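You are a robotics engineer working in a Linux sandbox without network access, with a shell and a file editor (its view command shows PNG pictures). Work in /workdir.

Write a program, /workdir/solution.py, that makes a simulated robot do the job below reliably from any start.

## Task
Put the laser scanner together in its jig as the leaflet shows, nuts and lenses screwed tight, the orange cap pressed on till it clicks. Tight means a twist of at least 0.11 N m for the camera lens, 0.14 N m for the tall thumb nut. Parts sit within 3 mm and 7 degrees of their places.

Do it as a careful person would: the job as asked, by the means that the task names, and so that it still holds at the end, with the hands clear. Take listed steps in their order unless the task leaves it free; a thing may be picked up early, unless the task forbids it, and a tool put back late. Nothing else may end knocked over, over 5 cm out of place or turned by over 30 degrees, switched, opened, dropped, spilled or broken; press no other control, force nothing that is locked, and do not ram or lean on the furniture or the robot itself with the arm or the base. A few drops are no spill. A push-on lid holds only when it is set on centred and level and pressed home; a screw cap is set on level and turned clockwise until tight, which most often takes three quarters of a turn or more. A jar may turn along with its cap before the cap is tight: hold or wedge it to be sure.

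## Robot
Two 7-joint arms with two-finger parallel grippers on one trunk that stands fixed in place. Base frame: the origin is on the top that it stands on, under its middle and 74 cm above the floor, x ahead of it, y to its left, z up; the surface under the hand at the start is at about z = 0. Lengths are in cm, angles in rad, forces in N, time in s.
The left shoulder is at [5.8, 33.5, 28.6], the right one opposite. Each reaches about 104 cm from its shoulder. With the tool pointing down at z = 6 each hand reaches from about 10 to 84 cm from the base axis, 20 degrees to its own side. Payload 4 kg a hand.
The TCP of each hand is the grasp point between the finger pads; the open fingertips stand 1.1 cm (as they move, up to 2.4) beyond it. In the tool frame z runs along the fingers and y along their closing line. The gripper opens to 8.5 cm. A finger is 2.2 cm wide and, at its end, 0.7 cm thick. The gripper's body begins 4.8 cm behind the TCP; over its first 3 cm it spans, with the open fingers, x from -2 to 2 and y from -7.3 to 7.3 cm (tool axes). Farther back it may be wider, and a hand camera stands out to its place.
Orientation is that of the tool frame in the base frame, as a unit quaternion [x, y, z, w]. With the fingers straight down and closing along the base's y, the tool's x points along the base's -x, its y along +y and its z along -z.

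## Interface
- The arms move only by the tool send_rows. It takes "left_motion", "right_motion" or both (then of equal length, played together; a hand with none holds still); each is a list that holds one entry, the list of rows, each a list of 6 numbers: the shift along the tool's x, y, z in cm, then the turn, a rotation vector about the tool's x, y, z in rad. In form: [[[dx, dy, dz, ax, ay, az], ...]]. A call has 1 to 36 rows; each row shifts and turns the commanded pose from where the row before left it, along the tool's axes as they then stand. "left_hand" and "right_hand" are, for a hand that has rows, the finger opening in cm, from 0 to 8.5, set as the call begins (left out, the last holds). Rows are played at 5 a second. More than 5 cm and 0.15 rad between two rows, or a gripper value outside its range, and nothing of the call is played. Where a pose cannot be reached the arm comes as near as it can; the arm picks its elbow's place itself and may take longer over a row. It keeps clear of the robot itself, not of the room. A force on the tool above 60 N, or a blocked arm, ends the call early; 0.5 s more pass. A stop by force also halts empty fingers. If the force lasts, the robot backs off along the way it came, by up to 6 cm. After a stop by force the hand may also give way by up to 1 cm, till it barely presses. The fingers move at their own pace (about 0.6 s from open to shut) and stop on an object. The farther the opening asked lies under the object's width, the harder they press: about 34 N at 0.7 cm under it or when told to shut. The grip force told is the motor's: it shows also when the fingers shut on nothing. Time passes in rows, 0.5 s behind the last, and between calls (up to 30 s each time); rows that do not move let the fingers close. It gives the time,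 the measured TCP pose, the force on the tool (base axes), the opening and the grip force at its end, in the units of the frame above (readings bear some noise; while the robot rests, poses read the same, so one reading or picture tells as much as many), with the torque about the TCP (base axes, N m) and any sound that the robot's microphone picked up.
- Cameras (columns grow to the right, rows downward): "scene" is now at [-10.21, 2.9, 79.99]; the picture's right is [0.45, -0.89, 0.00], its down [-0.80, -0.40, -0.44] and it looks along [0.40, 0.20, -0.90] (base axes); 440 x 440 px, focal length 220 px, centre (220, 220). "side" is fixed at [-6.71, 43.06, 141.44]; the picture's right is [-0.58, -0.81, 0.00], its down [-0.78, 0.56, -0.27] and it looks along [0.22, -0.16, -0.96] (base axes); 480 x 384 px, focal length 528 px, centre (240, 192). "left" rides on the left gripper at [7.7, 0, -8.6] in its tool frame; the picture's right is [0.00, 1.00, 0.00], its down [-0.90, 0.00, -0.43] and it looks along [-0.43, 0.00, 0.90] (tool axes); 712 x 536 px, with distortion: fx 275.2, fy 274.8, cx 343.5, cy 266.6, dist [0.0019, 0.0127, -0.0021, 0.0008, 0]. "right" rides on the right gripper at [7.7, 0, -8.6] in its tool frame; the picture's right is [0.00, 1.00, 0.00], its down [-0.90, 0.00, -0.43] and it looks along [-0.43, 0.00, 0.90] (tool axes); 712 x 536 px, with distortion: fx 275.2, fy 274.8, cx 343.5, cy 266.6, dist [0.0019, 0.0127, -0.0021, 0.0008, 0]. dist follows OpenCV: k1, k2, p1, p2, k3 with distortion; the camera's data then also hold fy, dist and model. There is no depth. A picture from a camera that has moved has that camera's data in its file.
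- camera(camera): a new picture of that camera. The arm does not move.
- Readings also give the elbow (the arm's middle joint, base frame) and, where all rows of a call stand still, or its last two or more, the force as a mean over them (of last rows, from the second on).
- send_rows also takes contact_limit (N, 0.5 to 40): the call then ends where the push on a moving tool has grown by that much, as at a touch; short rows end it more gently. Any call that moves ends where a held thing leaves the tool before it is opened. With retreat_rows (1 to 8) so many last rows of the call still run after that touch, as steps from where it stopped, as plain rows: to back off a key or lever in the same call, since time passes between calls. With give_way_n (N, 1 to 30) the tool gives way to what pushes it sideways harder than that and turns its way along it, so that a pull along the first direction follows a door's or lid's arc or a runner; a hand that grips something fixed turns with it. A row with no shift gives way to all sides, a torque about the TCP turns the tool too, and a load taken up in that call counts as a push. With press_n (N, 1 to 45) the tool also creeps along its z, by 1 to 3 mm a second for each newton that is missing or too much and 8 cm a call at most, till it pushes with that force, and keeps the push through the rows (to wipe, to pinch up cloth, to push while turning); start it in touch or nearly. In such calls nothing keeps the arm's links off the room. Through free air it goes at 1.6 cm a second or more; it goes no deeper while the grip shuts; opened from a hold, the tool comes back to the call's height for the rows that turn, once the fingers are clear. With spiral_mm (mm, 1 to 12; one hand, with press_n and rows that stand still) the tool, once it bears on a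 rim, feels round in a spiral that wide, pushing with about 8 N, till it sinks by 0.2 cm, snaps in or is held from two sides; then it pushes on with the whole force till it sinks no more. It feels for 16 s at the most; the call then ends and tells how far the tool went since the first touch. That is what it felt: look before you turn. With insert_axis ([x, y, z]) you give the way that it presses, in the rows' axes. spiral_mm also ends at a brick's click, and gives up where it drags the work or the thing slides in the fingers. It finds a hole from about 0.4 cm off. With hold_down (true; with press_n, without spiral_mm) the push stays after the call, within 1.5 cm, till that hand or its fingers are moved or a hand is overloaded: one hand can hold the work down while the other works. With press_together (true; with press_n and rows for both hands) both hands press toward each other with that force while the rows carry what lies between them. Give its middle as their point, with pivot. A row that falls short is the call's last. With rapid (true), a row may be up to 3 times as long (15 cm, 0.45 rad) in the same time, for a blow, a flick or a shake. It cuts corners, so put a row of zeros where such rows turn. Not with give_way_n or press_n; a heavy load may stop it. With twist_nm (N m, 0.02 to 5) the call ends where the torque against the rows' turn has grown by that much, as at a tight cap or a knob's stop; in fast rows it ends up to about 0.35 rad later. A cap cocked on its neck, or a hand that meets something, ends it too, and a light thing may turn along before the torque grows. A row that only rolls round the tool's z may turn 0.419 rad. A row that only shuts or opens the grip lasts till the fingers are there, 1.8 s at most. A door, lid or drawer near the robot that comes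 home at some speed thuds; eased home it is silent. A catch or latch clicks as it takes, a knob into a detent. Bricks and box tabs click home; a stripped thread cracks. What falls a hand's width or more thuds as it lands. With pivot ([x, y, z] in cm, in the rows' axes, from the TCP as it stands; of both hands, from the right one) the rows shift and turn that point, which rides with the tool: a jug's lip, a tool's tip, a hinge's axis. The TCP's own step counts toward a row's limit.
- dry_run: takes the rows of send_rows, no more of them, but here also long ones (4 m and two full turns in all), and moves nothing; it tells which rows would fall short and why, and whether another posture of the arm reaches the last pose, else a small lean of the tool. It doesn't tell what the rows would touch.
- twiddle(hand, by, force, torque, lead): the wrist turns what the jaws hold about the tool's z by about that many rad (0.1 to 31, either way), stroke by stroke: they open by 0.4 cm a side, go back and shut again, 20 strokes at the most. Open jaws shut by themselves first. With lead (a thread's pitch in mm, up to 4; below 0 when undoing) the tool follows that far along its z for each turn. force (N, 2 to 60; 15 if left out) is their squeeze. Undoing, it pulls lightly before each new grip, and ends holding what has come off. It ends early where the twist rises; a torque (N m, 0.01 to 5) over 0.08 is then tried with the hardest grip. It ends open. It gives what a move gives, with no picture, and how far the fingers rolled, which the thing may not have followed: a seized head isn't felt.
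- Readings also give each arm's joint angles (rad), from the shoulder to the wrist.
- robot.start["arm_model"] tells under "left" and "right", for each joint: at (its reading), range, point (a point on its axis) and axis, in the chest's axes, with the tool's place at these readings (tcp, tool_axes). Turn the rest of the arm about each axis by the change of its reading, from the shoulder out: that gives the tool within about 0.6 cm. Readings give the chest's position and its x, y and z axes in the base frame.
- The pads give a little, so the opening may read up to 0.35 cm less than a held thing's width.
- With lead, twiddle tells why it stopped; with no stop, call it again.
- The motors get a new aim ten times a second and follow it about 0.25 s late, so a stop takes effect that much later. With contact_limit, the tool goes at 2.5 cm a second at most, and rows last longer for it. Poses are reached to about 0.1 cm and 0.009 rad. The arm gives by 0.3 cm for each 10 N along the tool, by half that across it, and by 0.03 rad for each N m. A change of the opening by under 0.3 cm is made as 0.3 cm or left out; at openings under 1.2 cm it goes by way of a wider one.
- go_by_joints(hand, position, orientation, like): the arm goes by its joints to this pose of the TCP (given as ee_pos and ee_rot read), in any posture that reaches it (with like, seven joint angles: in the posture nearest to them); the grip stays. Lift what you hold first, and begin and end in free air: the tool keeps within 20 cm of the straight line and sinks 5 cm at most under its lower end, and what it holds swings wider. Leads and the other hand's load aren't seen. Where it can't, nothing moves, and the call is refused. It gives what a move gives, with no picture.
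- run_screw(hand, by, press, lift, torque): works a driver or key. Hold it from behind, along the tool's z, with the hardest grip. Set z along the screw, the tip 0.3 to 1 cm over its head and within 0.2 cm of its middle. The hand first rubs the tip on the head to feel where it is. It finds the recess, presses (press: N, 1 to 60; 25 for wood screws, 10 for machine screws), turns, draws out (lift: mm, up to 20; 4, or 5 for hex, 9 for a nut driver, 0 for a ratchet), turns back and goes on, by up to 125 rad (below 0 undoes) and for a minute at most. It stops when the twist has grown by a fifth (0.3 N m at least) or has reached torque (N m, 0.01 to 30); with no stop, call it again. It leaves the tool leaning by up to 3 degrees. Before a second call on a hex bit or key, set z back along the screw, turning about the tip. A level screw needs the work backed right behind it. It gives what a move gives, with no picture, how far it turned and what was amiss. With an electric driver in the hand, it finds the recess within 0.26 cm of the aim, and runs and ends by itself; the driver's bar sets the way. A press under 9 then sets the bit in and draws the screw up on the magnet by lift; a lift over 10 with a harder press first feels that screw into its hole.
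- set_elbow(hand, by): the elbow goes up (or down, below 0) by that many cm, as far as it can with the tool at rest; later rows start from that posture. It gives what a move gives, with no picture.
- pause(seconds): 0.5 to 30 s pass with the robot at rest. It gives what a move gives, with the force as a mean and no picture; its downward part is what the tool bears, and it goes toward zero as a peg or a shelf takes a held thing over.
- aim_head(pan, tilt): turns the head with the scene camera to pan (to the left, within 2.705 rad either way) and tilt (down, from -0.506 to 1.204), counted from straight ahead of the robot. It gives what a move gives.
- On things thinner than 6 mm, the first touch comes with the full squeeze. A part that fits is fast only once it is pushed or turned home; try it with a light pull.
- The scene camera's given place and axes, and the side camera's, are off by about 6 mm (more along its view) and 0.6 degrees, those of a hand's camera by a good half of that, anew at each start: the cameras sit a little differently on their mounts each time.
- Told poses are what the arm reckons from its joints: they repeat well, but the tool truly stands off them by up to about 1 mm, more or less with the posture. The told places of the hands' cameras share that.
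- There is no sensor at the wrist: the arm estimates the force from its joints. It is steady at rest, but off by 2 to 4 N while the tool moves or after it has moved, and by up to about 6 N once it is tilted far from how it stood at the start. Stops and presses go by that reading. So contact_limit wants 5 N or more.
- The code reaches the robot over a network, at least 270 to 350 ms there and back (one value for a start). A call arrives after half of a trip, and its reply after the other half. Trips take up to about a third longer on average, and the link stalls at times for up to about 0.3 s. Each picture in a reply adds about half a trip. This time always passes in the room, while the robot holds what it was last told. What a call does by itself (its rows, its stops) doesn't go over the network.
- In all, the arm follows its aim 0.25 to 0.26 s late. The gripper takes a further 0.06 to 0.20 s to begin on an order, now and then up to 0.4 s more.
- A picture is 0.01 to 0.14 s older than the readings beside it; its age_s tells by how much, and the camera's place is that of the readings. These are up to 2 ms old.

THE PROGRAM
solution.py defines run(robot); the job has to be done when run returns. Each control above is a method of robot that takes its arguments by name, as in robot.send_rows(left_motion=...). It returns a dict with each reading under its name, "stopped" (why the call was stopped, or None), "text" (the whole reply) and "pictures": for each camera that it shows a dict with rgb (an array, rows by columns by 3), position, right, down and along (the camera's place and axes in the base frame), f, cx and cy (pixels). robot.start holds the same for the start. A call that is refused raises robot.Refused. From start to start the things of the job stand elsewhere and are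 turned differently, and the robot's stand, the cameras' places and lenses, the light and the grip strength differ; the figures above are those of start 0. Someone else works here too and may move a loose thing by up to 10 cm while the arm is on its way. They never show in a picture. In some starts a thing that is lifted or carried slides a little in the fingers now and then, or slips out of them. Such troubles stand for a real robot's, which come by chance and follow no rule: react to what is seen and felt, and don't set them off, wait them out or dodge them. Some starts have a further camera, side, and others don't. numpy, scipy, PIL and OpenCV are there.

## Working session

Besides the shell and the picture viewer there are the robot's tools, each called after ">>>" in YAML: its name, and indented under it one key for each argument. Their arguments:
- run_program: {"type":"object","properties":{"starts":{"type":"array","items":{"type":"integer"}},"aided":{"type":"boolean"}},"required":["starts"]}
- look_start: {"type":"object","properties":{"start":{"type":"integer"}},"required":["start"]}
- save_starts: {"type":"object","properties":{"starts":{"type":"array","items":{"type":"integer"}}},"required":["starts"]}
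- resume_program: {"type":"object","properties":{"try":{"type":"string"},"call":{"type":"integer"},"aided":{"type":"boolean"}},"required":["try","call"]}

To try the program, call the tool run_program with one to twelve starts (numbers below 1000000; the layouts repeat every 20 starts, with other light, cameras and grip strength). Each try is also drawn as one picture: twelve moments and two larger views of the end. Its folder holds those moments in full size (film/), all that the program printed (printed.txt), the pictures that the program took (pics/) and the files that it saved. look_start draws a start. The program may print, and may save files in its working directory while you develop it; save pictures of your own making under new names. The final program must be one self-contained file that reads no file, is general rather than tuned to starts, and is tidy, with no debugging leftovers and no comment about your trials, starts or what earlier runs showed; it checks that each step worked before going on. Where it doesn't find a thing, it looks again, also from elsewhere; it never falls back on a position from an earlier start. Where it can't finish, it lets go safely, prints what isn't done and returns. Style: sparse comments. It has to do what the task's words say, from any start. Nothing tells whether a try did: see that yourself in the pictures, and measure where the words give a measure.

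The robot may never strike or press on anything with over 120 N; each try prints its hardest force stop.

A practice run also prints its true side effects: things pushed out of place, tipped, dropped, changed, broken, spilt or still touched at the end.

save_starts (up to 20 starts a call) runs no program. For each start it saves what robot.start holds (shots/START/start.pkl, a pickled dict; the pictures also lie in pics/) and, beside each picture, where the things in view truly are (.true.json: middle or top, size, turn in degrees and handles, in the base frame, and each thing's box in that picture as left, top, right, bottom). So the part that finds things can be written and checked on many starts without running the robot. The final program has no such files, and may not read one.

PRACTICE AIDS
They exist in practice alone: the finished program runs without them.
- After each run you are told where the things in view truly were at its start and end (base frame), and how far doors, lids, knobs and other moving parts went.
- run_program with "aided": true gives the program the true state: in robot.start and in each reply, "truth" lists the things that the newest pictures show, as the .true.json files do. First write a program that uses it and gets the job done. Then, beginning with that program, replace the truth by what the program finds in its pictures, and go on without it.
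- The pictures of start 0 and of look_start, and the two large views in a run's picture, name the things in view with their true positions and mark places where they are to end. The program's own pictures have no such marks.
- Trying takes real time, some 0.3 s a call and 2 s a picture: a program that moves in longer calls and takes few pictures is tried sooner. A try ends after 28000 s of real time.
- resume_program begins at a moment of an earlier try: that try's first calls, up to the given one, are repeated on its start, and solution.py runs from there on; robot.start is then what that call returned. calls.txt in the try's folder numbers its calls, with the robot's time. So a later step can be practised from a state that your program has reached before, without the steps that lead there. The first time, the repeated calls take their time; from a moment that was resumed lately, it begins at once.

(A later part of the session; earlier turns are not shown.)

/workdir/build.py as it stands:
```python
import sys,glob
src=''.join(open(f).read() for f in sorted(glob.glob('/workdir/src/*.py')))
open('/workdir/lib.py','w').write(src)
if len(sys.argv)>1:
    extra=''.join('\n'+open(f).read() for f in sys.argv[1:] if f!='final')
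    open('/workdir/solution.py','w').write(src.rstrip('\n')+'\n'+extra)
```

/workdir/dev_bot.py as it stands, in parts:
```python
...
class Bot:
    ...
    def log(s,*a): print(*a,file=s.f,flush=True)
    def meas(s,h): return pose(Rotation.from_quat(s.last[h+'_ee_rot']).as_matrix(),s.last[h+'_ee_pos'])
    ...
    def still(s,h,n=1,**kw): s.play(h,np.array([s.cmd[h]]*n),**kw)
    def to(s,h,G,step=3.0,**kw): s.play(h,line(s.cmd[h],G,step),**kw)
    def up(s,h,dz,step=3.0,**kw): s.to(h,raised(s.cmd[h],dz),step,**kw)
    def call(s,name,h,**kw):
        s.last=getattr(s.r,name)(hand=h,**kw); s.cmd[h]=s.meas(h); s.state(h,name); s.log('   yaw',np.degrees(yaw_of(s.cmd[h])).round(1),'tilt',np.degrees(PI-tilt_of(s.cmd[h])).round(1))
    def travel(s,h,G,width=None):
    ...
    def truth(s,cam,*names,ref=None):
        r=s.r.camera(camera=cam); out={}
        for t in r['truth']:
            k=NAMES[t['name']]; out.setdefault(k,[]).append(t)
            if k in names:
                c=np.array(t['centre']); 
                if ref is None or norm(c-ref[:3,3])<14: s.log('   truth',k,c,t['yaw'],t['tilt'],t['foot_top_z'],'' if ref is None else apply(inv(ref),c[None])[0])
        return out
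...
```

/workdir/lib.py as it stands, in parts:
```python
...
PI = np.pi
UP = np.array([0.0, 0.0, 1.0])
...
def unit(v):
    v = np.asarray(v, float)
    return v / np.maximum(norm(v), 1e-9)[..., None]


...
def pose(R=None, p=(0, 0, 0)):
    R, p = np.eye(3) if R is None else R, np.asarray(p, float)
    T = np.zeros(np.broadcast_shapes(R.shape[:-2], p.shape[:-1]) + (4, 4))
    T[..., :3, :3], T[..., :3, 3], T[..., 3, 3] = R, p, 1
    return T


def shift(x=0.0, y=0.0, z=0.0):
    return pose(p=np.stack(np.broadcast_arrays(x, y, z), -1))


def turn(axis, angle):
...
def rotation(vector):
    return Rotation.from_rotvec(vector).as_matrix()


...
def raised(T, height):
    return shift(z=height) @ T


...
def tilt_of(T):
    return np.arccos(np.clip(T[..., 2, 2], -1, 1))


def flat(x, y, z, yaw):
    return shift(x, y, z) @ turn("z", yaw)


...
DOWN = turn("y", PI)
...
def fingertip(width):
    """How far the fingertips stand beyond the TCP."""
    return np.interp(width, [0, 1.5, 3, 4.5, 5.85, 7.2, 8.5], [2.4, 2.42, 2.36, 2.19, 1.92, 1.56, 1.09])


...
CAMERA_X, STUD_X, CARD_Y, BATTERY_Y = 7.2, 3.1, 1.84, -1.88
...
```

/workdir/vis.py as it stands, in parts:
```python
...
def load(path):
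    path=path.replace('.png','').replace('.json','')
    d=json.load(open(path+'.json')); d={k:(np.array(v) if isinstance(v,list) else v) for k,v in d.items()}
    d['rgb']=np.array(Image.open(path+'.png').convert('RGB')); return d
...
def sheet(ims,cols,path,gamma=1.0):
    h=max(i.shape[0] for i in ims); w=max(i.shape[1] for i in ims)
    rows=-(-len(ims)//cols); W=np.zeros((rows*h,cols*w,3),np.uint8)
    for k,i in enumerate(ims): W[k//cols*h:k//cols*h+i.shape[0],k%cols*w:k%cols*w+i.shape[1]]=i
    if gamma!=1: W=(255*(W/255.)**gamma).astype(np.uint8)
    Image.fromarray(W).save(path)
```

```bash
cd /workdir && sed -e 's/right joints allow a turn about the tool.s z of://' runs/011_start18/log.txt | cut -c1-420; ls runs/011_start18/pics | wc -l
```

```text
== nut [ 46.9  -29.1    4.54] [39.19  8.73  8.79]
at: t242 p [ 46.76 -29.11   4.6 ] F [ 0.3 -0.1  0.5] M [-0.07  0.03  0.18] w 3.54 g 0.0 None  [4.189, -4.189]
grip: t244 p [ 46.78 -29.1    4.58] F [0.3 0.  0.5] M [-0.08 -0.01  0.17] w 2.21 g 26.6 None  [4.189, -4.189]
lifted: t248 p [ 46.74 -29.15  18.66] F [-0.5  0.3 -2.9] M [-0.24  0.08  0.  ] w 2.21 g 26.5 None  [4.189, -4.189]
hover: t253 p [39.05  8.69 10.98] F [ 0.3 -0.1  0.7] M [-0.07  0.21  0.2 ] w 2.21 g 26.8 None  [4.363, -3.316]
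   truth shell [35.4  9.1  4. ] -5.0 0 [1.5, 6.5] [-0.71  0.04  2.5 ]
   truth nut [39.1  8.8  8.4] -9.0 0 [7.2, 9.5] [3.01 0.06 6.9 ]
down: t256 p [39.13  8.68 10.11] F [ 1.1 -0.8  0.5] M [0.05 0.21 0.27] w 2.21 g 25.8 stopped in row 10 (right hand): the force on the tool changed by as much as was asked; the commanded pose now lies on the row's line, as far along as the tool got  [4.363, -3.316] | stopped in row 10 (right hand): the force on the tool changed by as much as was asked; the commanded pose now lies on the row's line, as far along as the
   short [-0.06 -0.05  1.32]
press: t258 p [39.07  8.66  9.56] F [1.2 0.5 0.4] M [-0.05  0.    0.21] w 2.21 g 26.7 None  [4.363, -3.316]
   truth nut [39.1  8.7  6.9] -9.0 0 [5.8, 8.1] [ 3.01 -0.04  5.4 ]
roll: t260 p [39.07  8.69  9.46] F [ 2.4 -1.1  3.5] M [-0.13  0.35  0.17] w 2.21 g 26.6 None  [3.491, -4.189]
   yaw 33.7
   truth nut [39.1  8.7  6.8] -61.0 0 [5.7, 8.0] [ 3.01 -0.04  5.3 ]
roll: t263 p [39.05  8.74  9.44] F [ 3.8 -0.9  4.1] M [0.1  0.29 0.14] w 2.21 g 26.1 None  [2.618, -5.061]
   yaw -17.8
   truth nut [39.1  8.7  6.8] -112.0 0 [5.7, 8.0] [ 3.01 -0.04  5.3 ]
roll: t266 p [39.1   8.78  9.41] F [ 2.6 -0.3  5. ] M [0.05 0.21 0.01] w 2.21 g 26.3 None  [1.745, -5.934]
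   yaw -69.6
   truth nut [39.1  8.7  6.8] -164.0 0 [5.7, 8.0] [ 3.01 -0.04  5.3 ]
roll: t268 p [39.13  8.79  9.42] F [ 2.7 -0.9  1.1] M [0.04 0.5  0.14] w 2.21 g 26.1 stopped in row 3 (right hand): the torque grew by the amount asked; the commanded pose is now the measured one  [1.396, -6.283] | stopped in row 3 (right hand): the torque grew by the amount asked; the commanded pose is now the measured one
   yaw -90.6
   truth nut [39.1  8.7  6.8] 175.0 0 [5.6, 7.9] [ 3.01 -0.04  5.3 ]
twiddle: t327 p [39.15  8.7   9.3 ] F [ 1.5  0.1 -0.8] M [-0.16  0.49  0.23] w 3.37 g 0.0 None fingers rolled: 12.008 | strokes: 5
   yaw -58.4 tilt 0.8
   truth jig [36.1  9.   1.2] -5.0 0 [0.0, 2.4] [ 0.   0.  -0.3]
   truth nut [39.1  8.8  6.6] -154.0 0 [5.5, 7.8] [3.01 0.06 5.1 ]
open: t328 p [39.14  8.7   9.28] F [ 1.2  0.1 -0.4] M [-0.16  0.46  0.23] w 2.96 g 0.0 None  [1.92, -5.76]
   truth jig [36.1  9.   1.2] -5.0 0 [0.0, 2.4] [ 0.   0.  -0.3]
   truth shell [35.4  9.1  4. ] -5.0 0 [1.5, 6.5] [-0.71  0.04  2.5 ]
   truth cover [36.1  9.   4. ] 175.0 0 [2.9, 5.1] [0.  0.  2.5]
   truth nut [39.1  8.8  6.6] -154.0 0 [5.5, 7.8] [3.01 0.06 5.1 ]
== nut [43.3  -9.4   3.74] [33.01  9.27  8.79]
at: t337 p [43.2  -9.44  3.64] F [ 1.7 -0.7  0.4] M [-0.12  0.31  0.07] w 3.57 g 0.0 None  [4.014, -4.014]
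grip: t339 p [43.25 -9.42  3.66] F [ 1.3 -0.9 -1.1] M [-0.07  0.32  0.06] w 2.18 g 27.1 None  [4.014, -4.014]
lifted: t342 p [43.25 -9.46 17.71] F [ 1.2 -0.9 -2.6] M [ 0.17  0.15 -0.04] w 2.18 g 27.2 None  [4.014, -4.189]
hover: t346 p [33.05  9.29 11.02] F [ 1.2 -0.8 -0.3] M [-0.06  0.34  0.07] w 2.18 g 27.5 None  [2.793, -5.061]
   truth shell [35.4  9.1  4. ] -5.0 0 [1.5, 6.5] [-0.71  0.04  2.5 ]
   truth nut [39.1  8.8  6.6] -154.0 0 [5.5, 7.8] [3.01 0.06 5.1 ]
   truth nut [33.   9.3  8.5] -174.0 0 [7.3, 9.6] [-3.11  0.03  7.  ]
down: t350 p [33.03  9.27  9.37] F [ 2.  -1.2  1.8] M [-0.04  0.36  0.01] w 2.18 g 26.6 stopped in row 15 (right hand): the force on the tool changed by as much as was asked; the commanded pose now lies on the row's line, as far along as the tool got  [2.793, -5.061] | stopped in row 15 (right hand): the force on the tool changed by as much as was asked; the commanded pose now lies on the row's line, as far along as 
   short [ 0.02 -0.    0.58]
twiddle: t381 p [32.98  9.24  9.29] F [ 2.1 -0.4 -0.1] M [-0.03  0.43  0.07] w 3.23 g 0.0 None fingers rolled: 6.004 | strokes: 4
   yaw 10.7 tilt 0.3
   truth jig [36.1  9.   1.2] -5.0 0 [0.0, 2.4] [ 0.   0.  -0.3]
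   truth nut [39.2  8.7  6.6] -154.0 0 [5.5, 7.8] [ 3.11 -0.03  5.1 ]
   truth nut [33.   9.3  6.8] -157.0 0 [5.6, 7.9] [-3.11  0.03  5.3 ]
twiddle: t443 p [32.98  9.29  9.1 ] F [ 1.  -0.7 -0.3] M [0.07 0.24 0.11] w 3.23 g 0.1 None fingers rolled: 15.359 | strokes: 6
   yaw -149.4 tilt 0.8
   truth jig [36.1  9.   1.2] -5.0 0 [0.0, 2.4] [ 0.   0.  -0.3]
   truth nut [39.2  8.7  6.6] -154.0 0 [5.5, 7.8] [ 3.11 -0.03  5.1 ]
   truth nut [33.   9.3  6.5] 45.0 0 [5.4, 7.7] [-3.11  0.03  5.  ]
open: t445 p [32.98  9.29  9.11] F [ 1.4 -0.7 -0.4] M [0.07 0.3  0.11] w 2.96 g 0.1 None  [0.349, -6.283]
   truth jig [36.1  9.   1.2] -5.0 0 [0.0, 2.4] [ 0.   0.  -0.3]
   truth shell [35.4  9.1  4. ] -5.0 0 [1.5, 6.5] [-0.71  0.04  2.5 ]
   truth cover [36.1  9.   4. ] 175.0 0 [2.9, 5.1] [0.  0.  2.5]
   truth nut [39.2  8.7  6.6] -154.0 0 [5.5, 7.8] [ 3.11 -0.03  5.1 ]
   truth nut [33.   9.3  6.5] 45.0 0 [5.4, 7.7] [-3.11  0.03  5.  ]
== ring [ 37.5  -20.7    3.22] [43.27  8.37  7.47]
at: t456 p [ 37.46 -20.71   3.2 ] F [ 1.1 -1.1  0.8] M [0.24 0.2  0.12] w 5.64 g 0.0 None  [4.363, -4.189]
grip: t458 p [ 37.47 -20.7    3.22] F [ 0.9 -0.8  0.5] M [0.21 0.18 0.1 ] w 4.05 g 30.4 None  [4.363, -4.189]
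lifted: t461 p [ 37.42 -20.74  17.23] F [ 0.7 -0.4 -2. ] M [ 0.06  0.14 -0.05] w 4.05 g 30.6 None  [4.538, -4.538]
hover: t465 p [43.22  8.36  9.7 ] F [ 1.1 -0.1 -0.2] M [-0.19  0.34  0.14] w 4.05 g 30.5 None  [2.793, -4.712]
   truth shell [35.4  9.1  4. ] -5.0 0 [1.5, 6.5] [-0.71  0.04  2.5 ]
   truth ring [43.3  8.4  7.7] -140.0 0 [7.3, 8.2] [7.22 0.03 6.2 ]
down: t470 p [43.22  8.38  7.5 ] F [ 0.8  0.  -0.2] M [-0.08  0.29  0.03] w 4.05 g 30.6 stopped in row 18 (right hand): the force on the tool changed by as much as was asked; the commanded pose now lies on the row's line, as far along as the tool got  [2.793, -4.712] | stopped in row 18 (right hand): the force on the tool changed by as much as was asked; the commanded pose now lies on the row's line, as far along as 
   short [-0.05  0.01  0.03]
press: t472 p [43.24  8.41  7.49] F [-0.4 -1.3  6.1] M [-0.13  0.37  0.05] w 4.05 g 30.5 None  [2.793, -4.712]
open: t474 p [43.23  8.4   7.49] F [ 0.7  0.1 -0.9] M [-0.05  0.26  0.04] w 4.96 g 0.1 None  [2.793, -4.712]
miss: t476 p [43.2   8.37  9.14] F [ 0.8  1.  -2.2] M [-0.23  0.3   0.08] w 5.0 g 0.0 None  [2.793, -4.712]
   truth jig [36.1  9.   1.2] -5.0 0 [0.0, 2.4] [ 0.   0.  -0.3]
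   truth shell [35.4  9.1  4. ] -5.0 0 [1.5, 6.5] [-0.71  0.04  2.5 ]
   truth cover [36.1  9.   4. ] 175.0 0 [2.9, 5.1] [0.  0.  2.5]
   truth ring [43.3  8.4  5.6] -140.0 0 [5.1, 6.0] [7.22 0.03 4.1 ]
== ring [ 34.5  -29.7    3.22] [28.93  9.63  7.47]
at: t483 p [ 34.41 -29.63   3.25] F [1.4 0.1 0.2] M [-0.09  0.21  0.15] w 5.58 g 0.0 None  [4.363, -4.363]
grip: t484 p [ 34.42 -29.62   3.26] F [ 1.3 -0.1  0.2] M [-0.07  0.2   0.14] w 4.15 g 27.3 None  [4.363, -4.363]
lifted: t488 p [ 34.46 -29.63  17.26] F [ 0.8  0.  -2.4] M [-0.1   0.27  0.1 ] w 4.15 g 27.7 None  [4.712, -3.142]
hover: t493 p [29.04  9.69  9.71] F [ 0.9 -1.2 -0.5] M [0.28 0.29 0.12] w 4.05 g 24.9 None  [2.793, -5.061]
   truth shell [35.4  9.1  4. ] -5.0 0 [1.5, 6.5] [-0.71  0.04  2.5 ]
   truth ring [43.3  8.4  5.6] -140.0 0 [5.1, 6.0] [7.22 0.03 4.1 ]
   truth ring [29.1  9.6  7.8] -50.0 0 [7.3, 8.3] [-7.03 -0.01  6.3 ]
down: t497 p [28.99  9.67  8.4 ] F [ 0.5 -1.3  0.8] M [0.27 0.21 0.07] w 4.05 g 25.2 stopped in row 12 (right hand): the force on the tool changed by as much as was asked; the commanded pose now lies on the row's line, as far along as the tool got  [2.793, -5.061] | stopped in row 12 (right hand): the force on the tool changed by as much as was asked; the commanded pose now lies on the row's line, as far along as the
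   short [0.06 0.04 0.93]
press: t499 p [29.01  9.67  7.5 ] F [-0.2 -1.4  2.3] M [0.22 0.26 0.23] w 4.05 g 25.0 None  [2.793, -5.061]
open: t501 p [29.01  9.68  7.4 ] F [ 0.5 -0.3 -0.5] M [0.1  0.22 0.21] w 5.0 g 0.1 None  [2.793, -5.061]
   truth jig [36.1  9.   1.2] -5.0 0 [0.0, 2.4] [ 0.   0.  -0.3]
   truth shell [35.4  9.1  4. ] -5.0 0 [1.5, 6.5] [-0.71  0.04  2.5 ]
   truth cover [36.1  9.   4. ] 175.0 0 [2.9, 5.1] [0.  0.  2.5]
   truth ring [43.3  8.4  5.6] -140.0 0 [5.1, 6.0] [7.22 0.03 4.1 ]
   truth ring [29.   9.7  5.6] -50.0 0 [5.1, 6.0] [-7.13  0.08  4.1 ]
== lens [ 24.4  -17.7    5.02] [43.27  8.37  9.47]
at: t508 p [ 24.43 -17.69   4.95] F [ 1.5 -1.   1. ] M [0.25 0.41 0.08] w 4.22 g 0.1 None  [4.363, -4.538]
grip: t510 p [ 24.42 -17.69   4.99] F [ 1.9 -1.2  0.7] M [0.27 0.39 0.08] w 2.75 g 26.0 None  [4.363, -4.538]
lifted: t514 p [ 24.42 -17.75  18.95] F [ 1.6 -0.3 -2.2] M [0.16 0.38 0.04] w 2.75 g 25.4 None  [2.967, -2.967]
hover: t518 p [43.24  8.43 11.6 ] F [ 1.7 -1.1 -2.1] M [0.07 0.33 0.09] w 2.75 g 25.9 None  [2.793, -4.538]
   truth shell [35.4  9.1  4. ] -5.0 0 [1.5, 6.5] [-0.71  0.04  2.5 ]
   truth lens [43.3  8.4  9.1] 96.0 1 [7.4, 10.8] [7.22 0.03 7.6 ]
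down: t522 p [43.23  8.4   9.91] F [ 2.3 -0.2  0.1] M [-0.13  0.29  0.13] w 2.75 g 25.6 stopped in row 15 (right hand): the force on the tool changed by as much as was asked; the commanded pose now lies on the row's line, as far along as the tool got  [2.793, -4.712] | stopped in row 15 (right hand): the force on the tool changed by as much as was asked; the commanded pose now lies on the row's line, as far along as 
   short [-0.04  0.03  0.44]
twiddle: t539 p [43.25  8.35  9.86] F [ 0.1 -0.2 -0.3] M [0.02 0.01 0.14] w 4.11 g 0.0 None fingers rolled: 3.002 | strokes: 3
   yaw -56.9 tilt 0.2
   truth camera [43.3  8.4  4. ] -6.0 0 [1.9, 6.1] [7.22 0.03 2.5 ]
   truth camera [29.   9.7  4. ] 175.0 0 [1.9, 6.1] [-7.13  0.08  2.5 ]
   truth lens [43.3  8.4  7.3] -76.0 0 [5.7, 9.0] [7.22 0.03 5.8 ]
twiddle: t600 p [43.18  8.36  9.79] F [ 1.4 -1.8 -1.4] M [0.32 0.33 0.15] w 4.11 g 0.0 None fingers rolled: 14.137 | strokes: 6
   yaw -147.1 tilt 0.9
   truth camera [43.2  8.4  4. ] -6.0 0 [1.9, 6.1] [7.13 0.02 2.5 ]
   truth camera [28.9  9.7  4. ] 175.0 0 [1.9, 6.1] [-7.23  0.07  2.5 ]
   truth lens [43.2  8.4  7.1] -164.0 0 [5.4, 8.7] [7.13 0.02 5.6 ]
open: t602 p [43.17  8.35  9.78] F [ 1.3 -1.6 -1.5] M [0.29 0.32 0.15] w 3.6 g 0.0 None  [0.349, -6.283]
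   truth jig [36.1  9.   1.2] -5.0 0 [0.0, 2.4] [ 0.   0.  -0.3]
   truth shell [35.4  9.1  4. ] -5.0 0 [1.5, 6.5] [-0.71  0.04  2.5 ]
   truth cover [36.1  9.   4. ] 175.0 0 [2.9, 5.1] [0.  0.  2.5]
   truth lens [43.2  8.4  7.1] -164.0 0 [5.4, 8.7] [7.13 0.02 5.6 ]
40
```

```bash
cd /workdir && head -5 runs/011_start18/calls.txt; tail -3 runs/011_start18/calls.txt; ls runs/011_start18; python - <<'EOF'
import pickle,numpy as np
np.set_printoptions(precision=2,suppress=True)
for n,T,m in pickle.load(open('cache/found18.pkl','rb')):
    if n in('cap','card','battery'): print(n,T,m)
EOF
cat > dev_e3.py <<'EOF'
def run(robot):
    b=Bot(robot); T,S=pickle.load(open('/workdir/cache/e1.pkl','rb')); S=raised(S,0.12); h='right'
    def over(x,tip,size,yaw=PI):
        B=S@flat(x,0,tip+fingertip(size),yaw)@DOWN
        b.up(h,3,width=size+1); b.travel(h,raised(B,5)); b.to(h,B,2,tag='at')
    def tw(name,**kw):
        b.call('twiddle',h,**kw); b.log(kw,[l for l in b.last['text'].split('\n') if not l.startswith(('left','time_s','chest','head','right_e','right_j'))],[k for k in b.last if not k.startswith(('left','right_'))]); b.truth(h,name,ref=S)
    P=[t for n,t,m in pickle.load(open('/workdir/cache/found18.pkl','rb')) if n=='cap'][0]
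    G=shift(z=-0.7+0.55+fingertip(2.1))@DOWN
    R=rotation(unit(np.cross(UP,P[:3,2]))*tilt_of(P))
    a=np.arctan2(P[1,2],P[0,2])
    A=pose(R,P[:3,3])@turn('z',a+(PI if np.cos(a)>0 else 0))@G; B=S@flat(0,0,3.6+0.7,PI)@G
    b.up(h,5); b.travel(h,A@shift(z=-10),3.6); b.to(h,A,2,tag='at'); b.still(h,2,width=1.1,tag='grip')
    b.up(h,2,0.5); b.up(h,12,tag='lifted'); b.travel(h,raised(B,10)); b.to(h,raised(B,2.2),tag='hover'); b.truth(h,'cap','laser',ref=S)
    b.to(h,raised(B,-0.4),0.15,contact_limit=5,tag='down'); b.log('   short',(b.meas(h)-B)[:3,3])
    for f in (5,9,13,18,25): b.still(h,6,press_n=f,tag=f'press{f}'); b.log('   short',(b.meas(h)-B)[:3,3]); b.truth(h,'cap',ref=S)
    b.to(h,raised(b.cmd[h],0.5),0.05,contact_limit=5,tag='pull'); b.truth(h,'cap','laser','cover',ref=S)
    b.still(h,2,width=3.0,tag='open'); b.up(h,4)
    over(-STUD_X,5.2,2.2); tw('nut',by=3,force=15,torque=0.2,lead=1.2)
    tw('nut',by=3,force=15,torque=0.3,lead=1.2)
    over(STUD_X,5.2,2.2); tw('nut',by=12,force=15,torque=0.2,lead=1.2)
    tw('nut',by=3,force=15,torque=0.45,lead=1.2)
    tw('nut',by=3,force=15,torque=0.7,lead=1.2)
    over(CAMERA_X,5.6,2.8); tw('lens',by=3,force=15,torque=0.16,lead=1.0)
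    tw('lens',by=3,force=15,torque=0.25,lead=1.0)
    tw('lens',by=3,force=15,torque=0.35,lead=1.0)
    tw('lens',by=3,force=15,torque=0.5,lead=1.0)
    b.up(h,5)
EOF
python build.py dev_bot.py dev_e3.py && python -c "import solution"
```

```text
1 1.1 s send_rows
2 7.5 s send_rows
3 8.7 s send_rows
4 14.7 s send_rows
5 18.5 s send_rows
190 603.7 s send_rows
191 604.9 s send_rows
192 605.2 s camera
calls.txt
film
film.png
log.txt
pics
printed.txt
solution.py
battery [[ 0.13 -0.18 -0.97 24.38]
 [-0.99 -0.02 -0.13 43.45]
 [ 0.    0.98 -0.18  1.88]
 [ 0.    0.    0.    1.  ]] 0.2967026504967963
card [[-0.14 -0.98  0.12 26.03]
 [ 0.99 -0.13  0.03 32.12]
 [-0.01  0.12  0.99  2.94]
 [ 0.    0.    0.    1.  ]] 0.18539030315660507
cap [[  0.97   0.22   0.03  37.6 ]
 [ -0.2    0.81   0.55 -10.81]
 [  0.1   -0.54   0.83   1.06]
 [  0.     0.     0.     1.  ]] 0.5359611986060112
```

>>> resume_program:
  try: "011_start18"
  call: 192
  aided: true

```text
start 18: the program ran to its end; ended at 838 s after 52 calls; force stops 0; side effects: none; picture: runs/012_start18/film.png
truly, at the start (base frame, cm): assembly jig middle [36.1, 9.0, 1.2], turned -5.0 degrees; back shell middle [43.3, 40.4, 4.1], turned -83.0 degrees; flat battery middle [24.2, 43.8, 2.1], turned -83.0 degrees; circuit card middle [25.8, 32.4, 2.1], turned -83.0 degrees; front cover middle [30.5, 44.1, 1.9], turned -85.0 degrees; laser module middle [26.4, -12.3, 2.9], turned -135.0 degrees; camera module middle [41.6, -30.3, 2.9], turned 13.0 degrees; lamp ring middle [37.5, -20.7, 1.3], turned -113.0 degrees; camera module middle [26.1, -24.9, 2.9], turned 167.0 degrees; lamp ring middle [34.5, -29.7, 1.3], turned -30.0 degrees; camera lens middle [24.4, -17.7, 2.5], turned 137.0 degrees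; tall thumb nut middle [46.9, -29.1, 2.0], turned -88.0 degrees; camera lens middle [23.8, -31.3, 2.5], turned 113.0 degrees; tall thumb nut middle [43.3, -9.4, 1.2], turned -137.0 degrees; laser window cap middle [37.7, -10.7, 1.1], turned -1.0 degrees; laser scanner leaflet middle [63.3, 1.8, 13.3], turned -91.0 degrees
truly, at the end (base frame, cm): assembly jig middle [36.1, 9.0, 1.2], turned -5.0 degrees; back shell middle [35.4, 9.1, 4.0], turned -5.0 degrees; flat battery middle [24.2, 43.8, 2.1], turned -83.0 degrees; circuit card middle [25.8, 32.4, 2.1], turned -83.0 degrees; front cover middle [36.2, 9.0, 4.0], turned 175.0 degrees; laser module middle [36.1, 9.0, 4.0], turned 165.0 degrees; camera module middle [43.3, 8.3, 4.0], turned -5.0 degrees; lamp ring middle [43.3, 8.4, 5.6], turned -141.0 degrees; camera module middle [29.0, 9.7, 4.0], turned 175.0 degrees; lamp ring middle [29.0, 9.7, 5.6], turned -39.0 degrees; camera lens middle [43.3, 8.3, 7.1], turned 100.0 degrees; tall thumb nut middle [39.2, 8.7, 6.3], turned -146.0 degrees; camera lens middle [23.8, -31.3, 2.5], turned 113.0 degrees; tall thumb nut middle [30.4, 2.4, 1.1], turned -152.0 degrees; laser window cap middle [36.1, 9.0, 5.9], turned -92.0 degrees; laser scanner leaflet middle [63.3, 1.8, 13.3], turned -91.0 degrees
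```

```bash
cd /workdir && sed -e 's/right joints allow a turn about the tool.s z of://g' runs/012_start18/log.txt | cut -c1-520
```

```text
at: t625 p [37.52 -9.56  2.88] F [ 2.  -0.5  0.5] M [ 0.06  0.25 -0.01] w 3.6 g 0.1 None  [4.712, -3.316]
grip: t627 p [37.52 -9.47  2.91] F [ 2.3 -0.9  0.8] M [ 0.09  0.18 -0.02] w 2.18 g 28.2 None  [4.712, -3.316]
lifted: t630 p [37.54 -9.59 16.87] F [ 1.3 -2.9 -2.2] M [0.23 0.35 0.  ] w 2.18 g 28.5 None  [4.887, -3.142]
hover: t635 p [36.1   8.97 10.18] F [ 1.  -1.9 -0.2] M [ 0.26  0.23 -0.02] w 2.18 g 28.9 None  [2.793, -4.887]
   truth laser [36.1  9.   4. ] 163.0 0 [1.9, 6.1] [0.  0.  2.5]
   truth cap [36.   9.   8.1] -94.0 6 [7.3, 8.9] [-0.1  -0.01  6.6 ]
down: t640 p [36.12  9.08  8.21] F [ 1.  -1.4  0.9] M [0.34 0.37 0.17] w 2.18 g 29.1 stopped in row 18 (right hand): the force on the tool changed by as much as was asked; the commanded pose now lies on the row's line, as far along as the tool got  [2.793, -4.887] | stopped in row 18 (right hand): the force on the tool changed by as much as was asked; the commanded pose now lies on the row's line, as far along as the tool got
   short [0.02 0.08 0.16]
press5: t642 p [36.1   9.06  8.13] F [ 0.9 -2.1  4.9] M [0.39 0.32 0.17] w 2.18 g 28.8 None  [2.793, -4.887]
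   short [0.   0.06 0.08]
   truth cap [36.1  9.1  6. ] -94.0 6 [5.2, 6.8] [-0.01  0.1   4.5 ]
press9: t645 p [36.15  9.12  8.01] F [ 0.6 -2.5  9.3] M [0.43 0.38 0.15] w 2.18 g 28.0 None  [2.793, -4.887] | heard: snap
   short [ 0.05  0.12 -0.04]
   truth cap [36.1  9.2  5.9] -94.0 5 [5.1, 6.7] [-0.02  0.2   4.4 ]
press13: t647 p [36.16  9.13  7.97] F [-0.1 -4.2 12.8] M [0.41 0.42 0.15] w 2.11 g 28.2 None  [2.793, -4.887]
   short [ 0.06  0.13 -0.08]
   truth cap [36.1  9.2  5.9] -94.0 3 [5.2, 6.7] [-0.02  0.2   4.4 ]
press18: t650 p [36.2   9.1   7.95] F [-1.1 -5.6 17.6] M [0.31 0.43 0.15] w 2.11 g 28.0 None  [2.793, -4.887]
   short [ 0.1  0.1 -0.1]
   truth cap [36.2  9.1  5.9] -94.0 2 [5.2, 6.6] [0.09 0.11 4.4 ]
press25: t652 p [36.25  9.1   7.58] F [-0.5 -7.5 22.3] M [0.19 0.43 0.11] w 2.07 g 28.5 None  [2.793, -4.887]
   short [ 0.15  0.1  -0.47]
   truth cap [36.2  9.1  5.9] -93.0 2 [5.2, 6.6] [0.09 0.11 4.4 ]
pull: t654 p [36.21  9.07  7.55] F [ 2.1 -2.6  0.5] M [0.44 0.3  0.05] w 2.07 g 27.8 stopped in row 2 (right hand): the force on the tool changed by as much as was asked; the commanded pose now lies on the row's line, as far along as the tool got  [2.793, -4.887] | stopped in row 2 (right hand): the force on the tool changed by as much as was asked; the commanded pose now lies on the row's line, as far along as the tool got
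   truth cover [36.1  9.1  4. ] 175.0 0 [2.9, 5.1] [-0.01  0.1   2.5 ]
   truth laser [36.1  9.   4. ] 163.0 1 [1.9, 6.1] [0.  0.  2.5]
   truth cap [36.1  9.1  5.9] -93.0 2 [5.2, 6.7] [-0.01  0.1   4.4 ]
open: t656 p [36.12  9.03  7.58] F [ 1.4 -2.3 -0.5] M [0.38 0.29 0.06] w 2.99 g 0.1 None  [2.793, -4.887]
at: t661 p [32.84  9.18  9.1 ] F [ 1.3 -0.1  0. ] M [-0.14  0.24  0.02] w 3.33 g 0.1 None  [2.793, -5.061]
twiddle: t663 p [32.84  9.18  9.1 ] F [ 1.5 -0.1 -0.4] M [-0.16  0.27  0.02] w 0.0 g 23.9 the jaws are shut, and hold nothing fingers rolled: 0.0 | strokes: 0 | stopped: the jaws are shut, and hold nothing
   yaw -4.9 tilt 0.4
{'by': 3, 'force': 15, 'torque': 0.2, 'lead': 1.2} ['right_contact_force: [1.5, -0.1, -0.4]', 'right_mean force: [1.35, -0.02, -0.42]', 'right_wrist_torque: [-0.16, 0.27, 0.02]', 'right_width: 0.0', 'right_gripper_force: 23.9', 'fingers rolled: 0.0', 'strokes: 0', 'stopped: the jaws are shut, and hold nothing'] ['stopped', 'text', 'time_s', 'chest position', 'chest axes', 'head pan, tilt', 'fingers rolled', 'strokes', 'truth', 'pictures']
   truth nut [39.1  8.8  6.6] 170.0 0 [5.4, 7.7] [3.01 0.06 5.1 ]
   truth nut [30.4  2.4  1.1] -152.0 90 [-0.3, 2.4] [-5.1  -7.07 -0.4 ]
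twiddle: t666 p [32.84  9.18  9.1 ] F [ 1.5  0.1 -0.3] M [-0.18  0.27  0.03] w 0.0 g 23.7 the jaws are shut, and hold nothing fingers rolled: 0.0 | strokes: 0 | stopped: the jaws are shut, and hold nothing
   yaw -4.9 tilt 0.4
{'by': 3, 'force': 15, 'torque': 0.3, 'lead': 1.2} ['right_contact_force: [1.5, 0.1, -0.3]', 'right_mean force: [1.36, 0.01, -0.4]', 'right_wrist_torque: [-0.18, 0.27, 0.03]', 'right_width: 0.0', 'right_gripper_force: 23.7', 'fingers rolled: 0.0', 'strokes: 0', 'stopped: the jaws are shut, and hold nothing'] ['stopped', 'text', 'time_s', 'chest position', 'chest axes', 'head pan, tilt', 'fingers rolled', 'strokes', 'truth', 'pictures']
   truth nut [39.1  8.8  6.6] 170.0 0 [5.4, 7.7] [3.01 0.06 5.1 ]
   truth nut [30.4  2.4  1.1] -152.0 90 [-0.3, 2.4] [-5.1  -7.07 -0.4 ]
at: t670 p [39.21  8.77  9.03] F [ 1.3 -1.  -0.5] M [0.25 0.2  0.13] w 3.2 g 0.0 None  [2.793, -4.712]
twiddle: t731 p [38.93  8.6   9.15] F [-1.1 -0.9 -2.6] M [0.19 0.37 0.08] w 5.3 g 0.0 None fingers rolled: 12.008 | strokes: 6
   yaw -116.8 tilt 1.0
{'by': 12, 'force': 15, 'torque': 0.2, 'lead': 1.2} ['right_contact_force: [-1.1, -0.9, -2.6]', 'right_mean force: [-1.02, -0.76, -2.33]', 'right_wrist_torque: [0.19, 0.37, 0.08]', 'right_width: 5.3', 'right_gripper_force: 0.0', 'fingers rolled: 12.008', 'strokes: 6'] ['stopped', 'text', 'time_s', 'chest position', 'chest axes', 'head pan, tilt', 'fingers rolled', 'strokes', 'truth', 'pictures']
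   truth nut [39.2  8.8  6.4] -161.0 0 [5.3, 7.6] [3.11 0.07 4.9 ]
   truth nut [30.4  2.4  1.1] -152.0 90 [-0.3, 2.4] [-5.1  -7.07 -0.4 ]
twiddle: t754 p [39.16  8.74  9.22] F [ 0.  -0.9 -1.5] M [ 0.25  0.21 -0.02] w 3.23 g 0.0 None fingers rolled: 3.002 | strokes: 3
   yaw -109.0 tilt 1.0
{'by': 3, 'force': 15, 'torque': 0.45, 'lead': 1.2} ['right_contact_force: [0.0, -0.9, -1.5]', 'right_mean force: [0.22, -0.83, -1.63]', 'right_wrist_torque: [0.25, 0.21, -0.02]', 'right_width: 3.23', 'right_gripper_force: 0.0', 'fingers rolled: 3.002', 'strokes: 3'] ['stopped', 'text', 'time_s', 'chest position', 'chest axes', 'head pan, tilt', 'fingers rolled', 'strokes', 'truth', 'pictures']
   truth nut [39.2  8.8  6.4] 27.0 0 [5.2, 7.5] [3.11 0.07 4.9 ]
   truth nut [30.4  2.4  1.1] -152.0 90 [-0.3, 2.4] [-5.1  -7.07 -0.4 ]
twiddle: t778 p [39.27  8.74  9.28] F [ 0.2 -1.6 -0.7] M [0.32 0.09 0.06] w 3.23 g 0.1 None fingers rolled: 3.002 | strokes: 3
   yaw -101.2 tilt 1.9
{'by': 3, 'force': 15, 'torque': 0.7, 'lead': 1.2} ['right_contact_force: [0.2, -1.6, -0.7]', 'right_mean force: [0.16, -1.67, -0.56]', 'right_wrist_torque: [0.32, 0.09, 0.06]', 'right_width: 3.23', 'right_gripper_force: 0.1', 'fingers rolled: 3.002', 'strokes: 3'] ['stopped', 'text', 'time_s', 'chest position', 'chest axes', 'head pan, tilt', 'fingers rolled', 'strokes', 'truth', 'pictures']
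   truth nut [39.2  8.7  6.3] -146.0 0 [5.2, 7.5] [ 3.11 -0.03  4.8 ]
   truth nut [30.4  2.4  1.1] -152.0 90 [-0.3, 2.4] [-5.1  -7.07 -0.4 ]
at: t785 p [43.29  8.42  9.41] F [ 1.5 -0.3  0.5] M [0.05 0.2  0.14] w 3.84 g 0.0 None  [2.793, -4.712]
twiddle: t798 p [43.29  8.4   9.44] F [ 1.9 -1.5 -0.9] M [0.31 0.15 0.04] w 4.15 g 0.1 the twist at the wrist rose to the torque asked for fingers rolled: 0.209 | strokes: 2 | stopped: the twist at the wrist rose to the torque asked for
   yaw -25.0 tilt 0.2
{'by': 3, 'force': 15, 'torque': 0.16, 'lead': 1.0} ['right_contact_force: [1.9, -1.5, -0.9]', 'right_mean force: [1.7, -1.63, -0.73]', 'right_wrist_torque: [0.31, 0.15, 0.04]', 'right_width: 4.15', 'right_gripper_force: 0.1', 'fingers rolled: 0.209', 'strokes: 2', 'stopped: the twist at the wrist rose to the torque asked for'] ['stopped', 'text', 'time_s', 'chest position', 'chest axes', 'head pan, tilt', 'fingers rolled', 'strokes', 'truth', 'pictures']
   truth lens [43.3  8.4  7.1] 101.0 0 [5.4, 8.7] [7.22 0.03 5.6 ]
twiddle: t810 p [43.26  8.38  9.44] F [ 1.4  0.6 -1.2] M [-0.28  0.22  0.12] w 4.11 g 0.0 the twist at the wrist rose to the torque asked for fingers rolled: 0.192 | strokes: 2 | stopped: the twist at the wrist rose to the torque asked for
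   yaw -40.3 tilt 0.2
{'by': 3, 'force': 15, 'torque': 0.25, 'lead': 1.0} ['right_contact_force: [1.4, 0.6, -1.2]', 'right_mean force: [1.45, 0.54, -1.04]', 'right_wrist_torque: [-0.28, 0.22, 0.12]', 'right_width: 4.11', 'right_gripper_force: 0.0', 'fingers rolled: 0.192', 'strokes: 2', 'stopped: the twist at the wrist rose to the torque asked for'] ['stopped', 'text', 'time_s', 'chest position', 'chest axes', 'head pan, tilt', 'fingers rolled', 'strokes', 'truth', 'pictures']
   truth lens [43.3  8.4  7.1] 100.0 0 [5.4, 8.7] [7.22 0.03 5.6 ]
twiddle: t823 p [43.28  8.37  9.45] F [ 2.   1.1 -0.4] M [-0.13  0.29  0.12] w 4.05 g 0.0 the twist at the wrist rose to the torque asked for fingers rolled: 0.035 | strokes: 2 | stopped: the twist at the wrist rose to the torque asked for
   yaw -50.6 tilt 0.2
{'by': 3, 'force': 15, 'torque': 0.35, 'lead': 1.0} ['right_contact_force: [2.0, 1.1, -0.4]', 'right_mean force: [1.92, 1.22, -0.35]', 'right_wrist_torque: [-0.13, 0.29, 0.12]', 'right_width: 4.05', 'right_gripper_force: 0.0', 'fingers rolled: 0.035', 'strokes: 2', 'stopped: the twist at the wrist rose to the torque asked for'] ['stopped', 'text', 'time_s', 'chest position', 'chest axes', 'head pan, tilt', 'fingers rolled', 'strokes', 'truth', 'pictures']
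   truth lens [43.3  8.4  7.1] 102.0 0 [5.4, 8.7] [7.22 0.03 5.6 ]
twiddle: t836 p [43.32  8.42  9.46] F [ 2.6 -0.9  0. ] M [0.16 0.48 0.13] w 4.11 g 0.1 the twist at the wrist rose to the torque asked for fingers rolled: 0.192 | strokes: 2 | stopped: the twist at the wrist rose to the torque asked for
   yaw -73.2 tilt 0.4
{'by': 3, 'force': 15, 'torque': 0.5, 'lead': 1.0} ['right_contact_force: [2.6, -0.9, 0.0]', 'right_mean force: [2.43, -0.92, -0.11]', 'right_wrist_torque: [0.16, 0.48, 0.13]', 'right_width: 4.11', 'right_gripper_force: 0.1', 'fingers rolled: 0.192', 'strokes: 2', 'stopped: the twist at the wrist rose to the torque asked for'] ['stopped', 'text', 'time_s', 'chest position', 'chest axes', 'head pan, tilt', 'fingers rolled', 'strokes', 'truth', 'pictures']
   truth lens [43.3  8.3  7.1] 100.0 0 [5.4, 8.7] [ 7.23 -0.07  5.6 ]
```

```bash
cd /workdir
ls runs/012_start18/pics | head -30; python - <<'EOF'
import vis,glob,numpy as np
fs=sorted(glob.glob('runs/012_start18/pics/*right.png'))
f1=sorted(glob.glob('runs/011_start18/pics/*right.png'))
vis.sheet([vis.load(f)['rgb'] for f in [f1[0 if len(f1)<2 else 1],f1[-1],fs[0],fs[1]]],2,'v/a.png',0.8)
EOF
```

```text
233_right.json
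233_right.png
242_right.json
242_right.png
246_right.json
246_right.png
248_right.json
248_right.png
250_right.json
250_right.png
252_right.json
252_right.png
254_right.json
254_right.png
256_right.json
256_right.png
263_right.json
263_right.png
265_right.json
265_right.png
271_right.json
271_right.png
273_right.json
273_right.png
276_right.json
276_right.png
281_right.json
281_right.png
283_right.json
283_right.png
```

View /workdir/v/a.png

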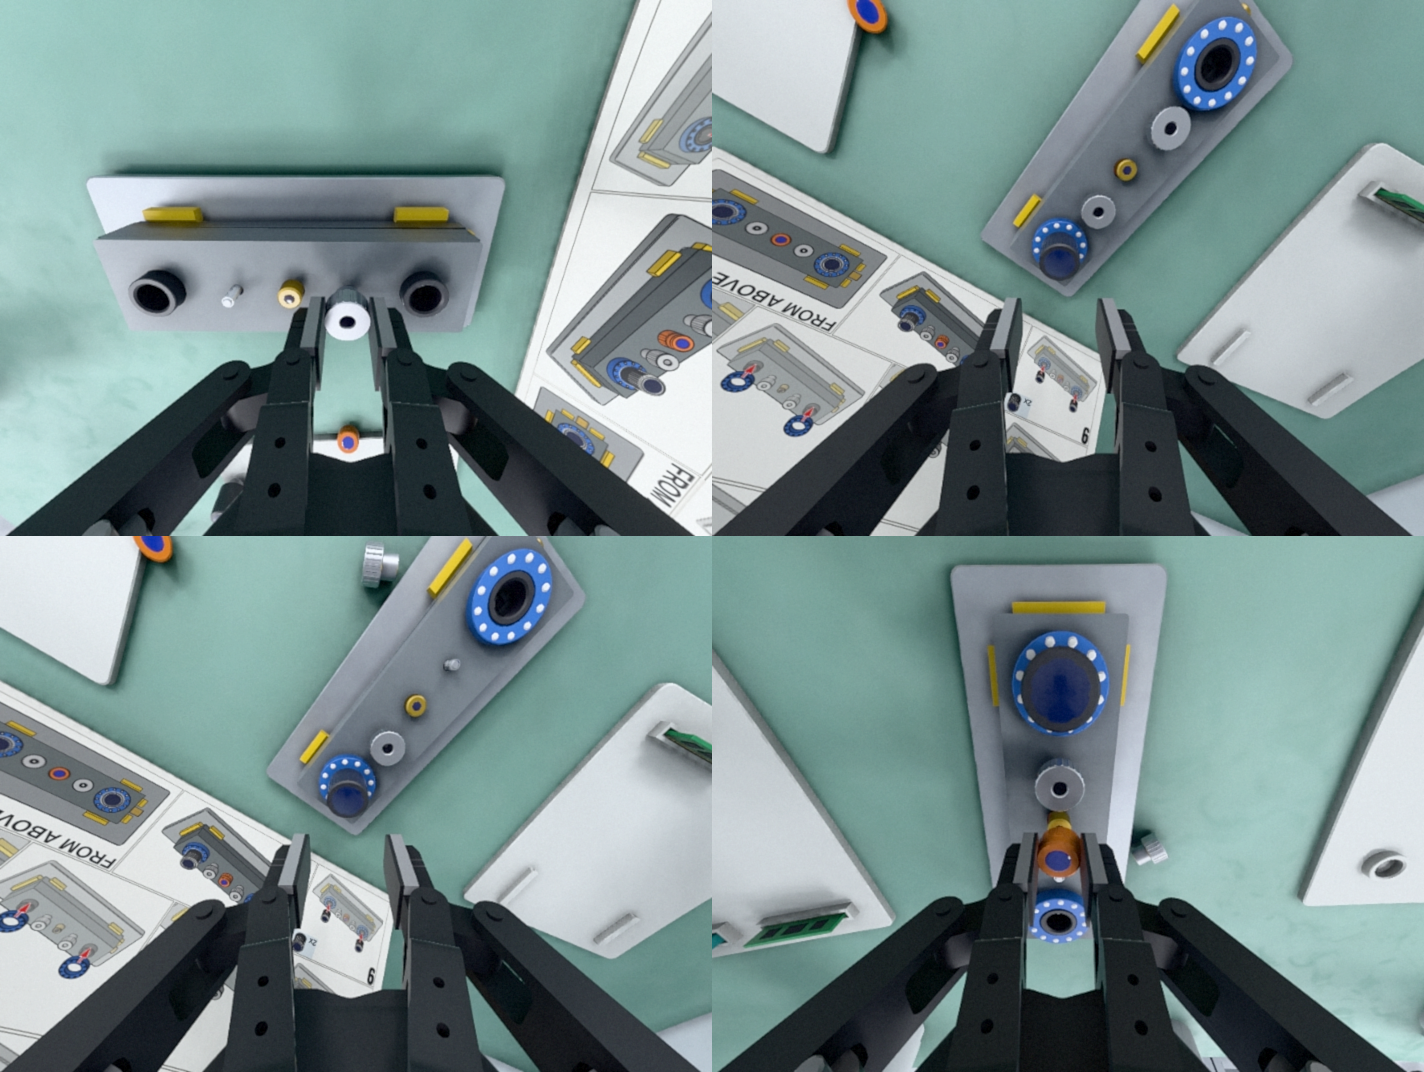

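```bash
cd /workdir && python - <<'EOF'
import vis,glob,numpy as np,cv2
ims=[]
for s in (18,10,3,5):
    for c in ('scene','side'):
        try:
            p=vis.load(f'shots/{s}/pics/000_{c}.png'); ims.append(p['rgb']); print(s,c,p['position'],p['along'])
        except Exception as e: print(s,c,'none')
vis.sheet(ims,3,'v/a.png',1.6)
EOF
```

```text
18 scene [-8.31  1.68 81.47] [ 0.6019  0.1319 -0.7876]
18 side [ -6.53   6.11 104.94] [ 0.3493 -0.0431 -0.936 ]
10 scene [-10.11   0.34  79.52] [ 0.373   0.0218 -0.9276]
10 side [  5.69   3.46 112.66] [ 0.1377 -0.0423 -0.9896]
3 scene [-9.22  0.59 80.29] [ 0.4798  0.0422 -0.8764]
3 side [  3.73   1.07 114.56] [ 0.2352  0.0468 -0.9708]
5 scene [-9.98  2.16 79.91] [ 0.4064  0.1463 -0.9019]
5 side [-10.7   14.99 111.09] [ 0.2883  0.0297 -0.9571]
```

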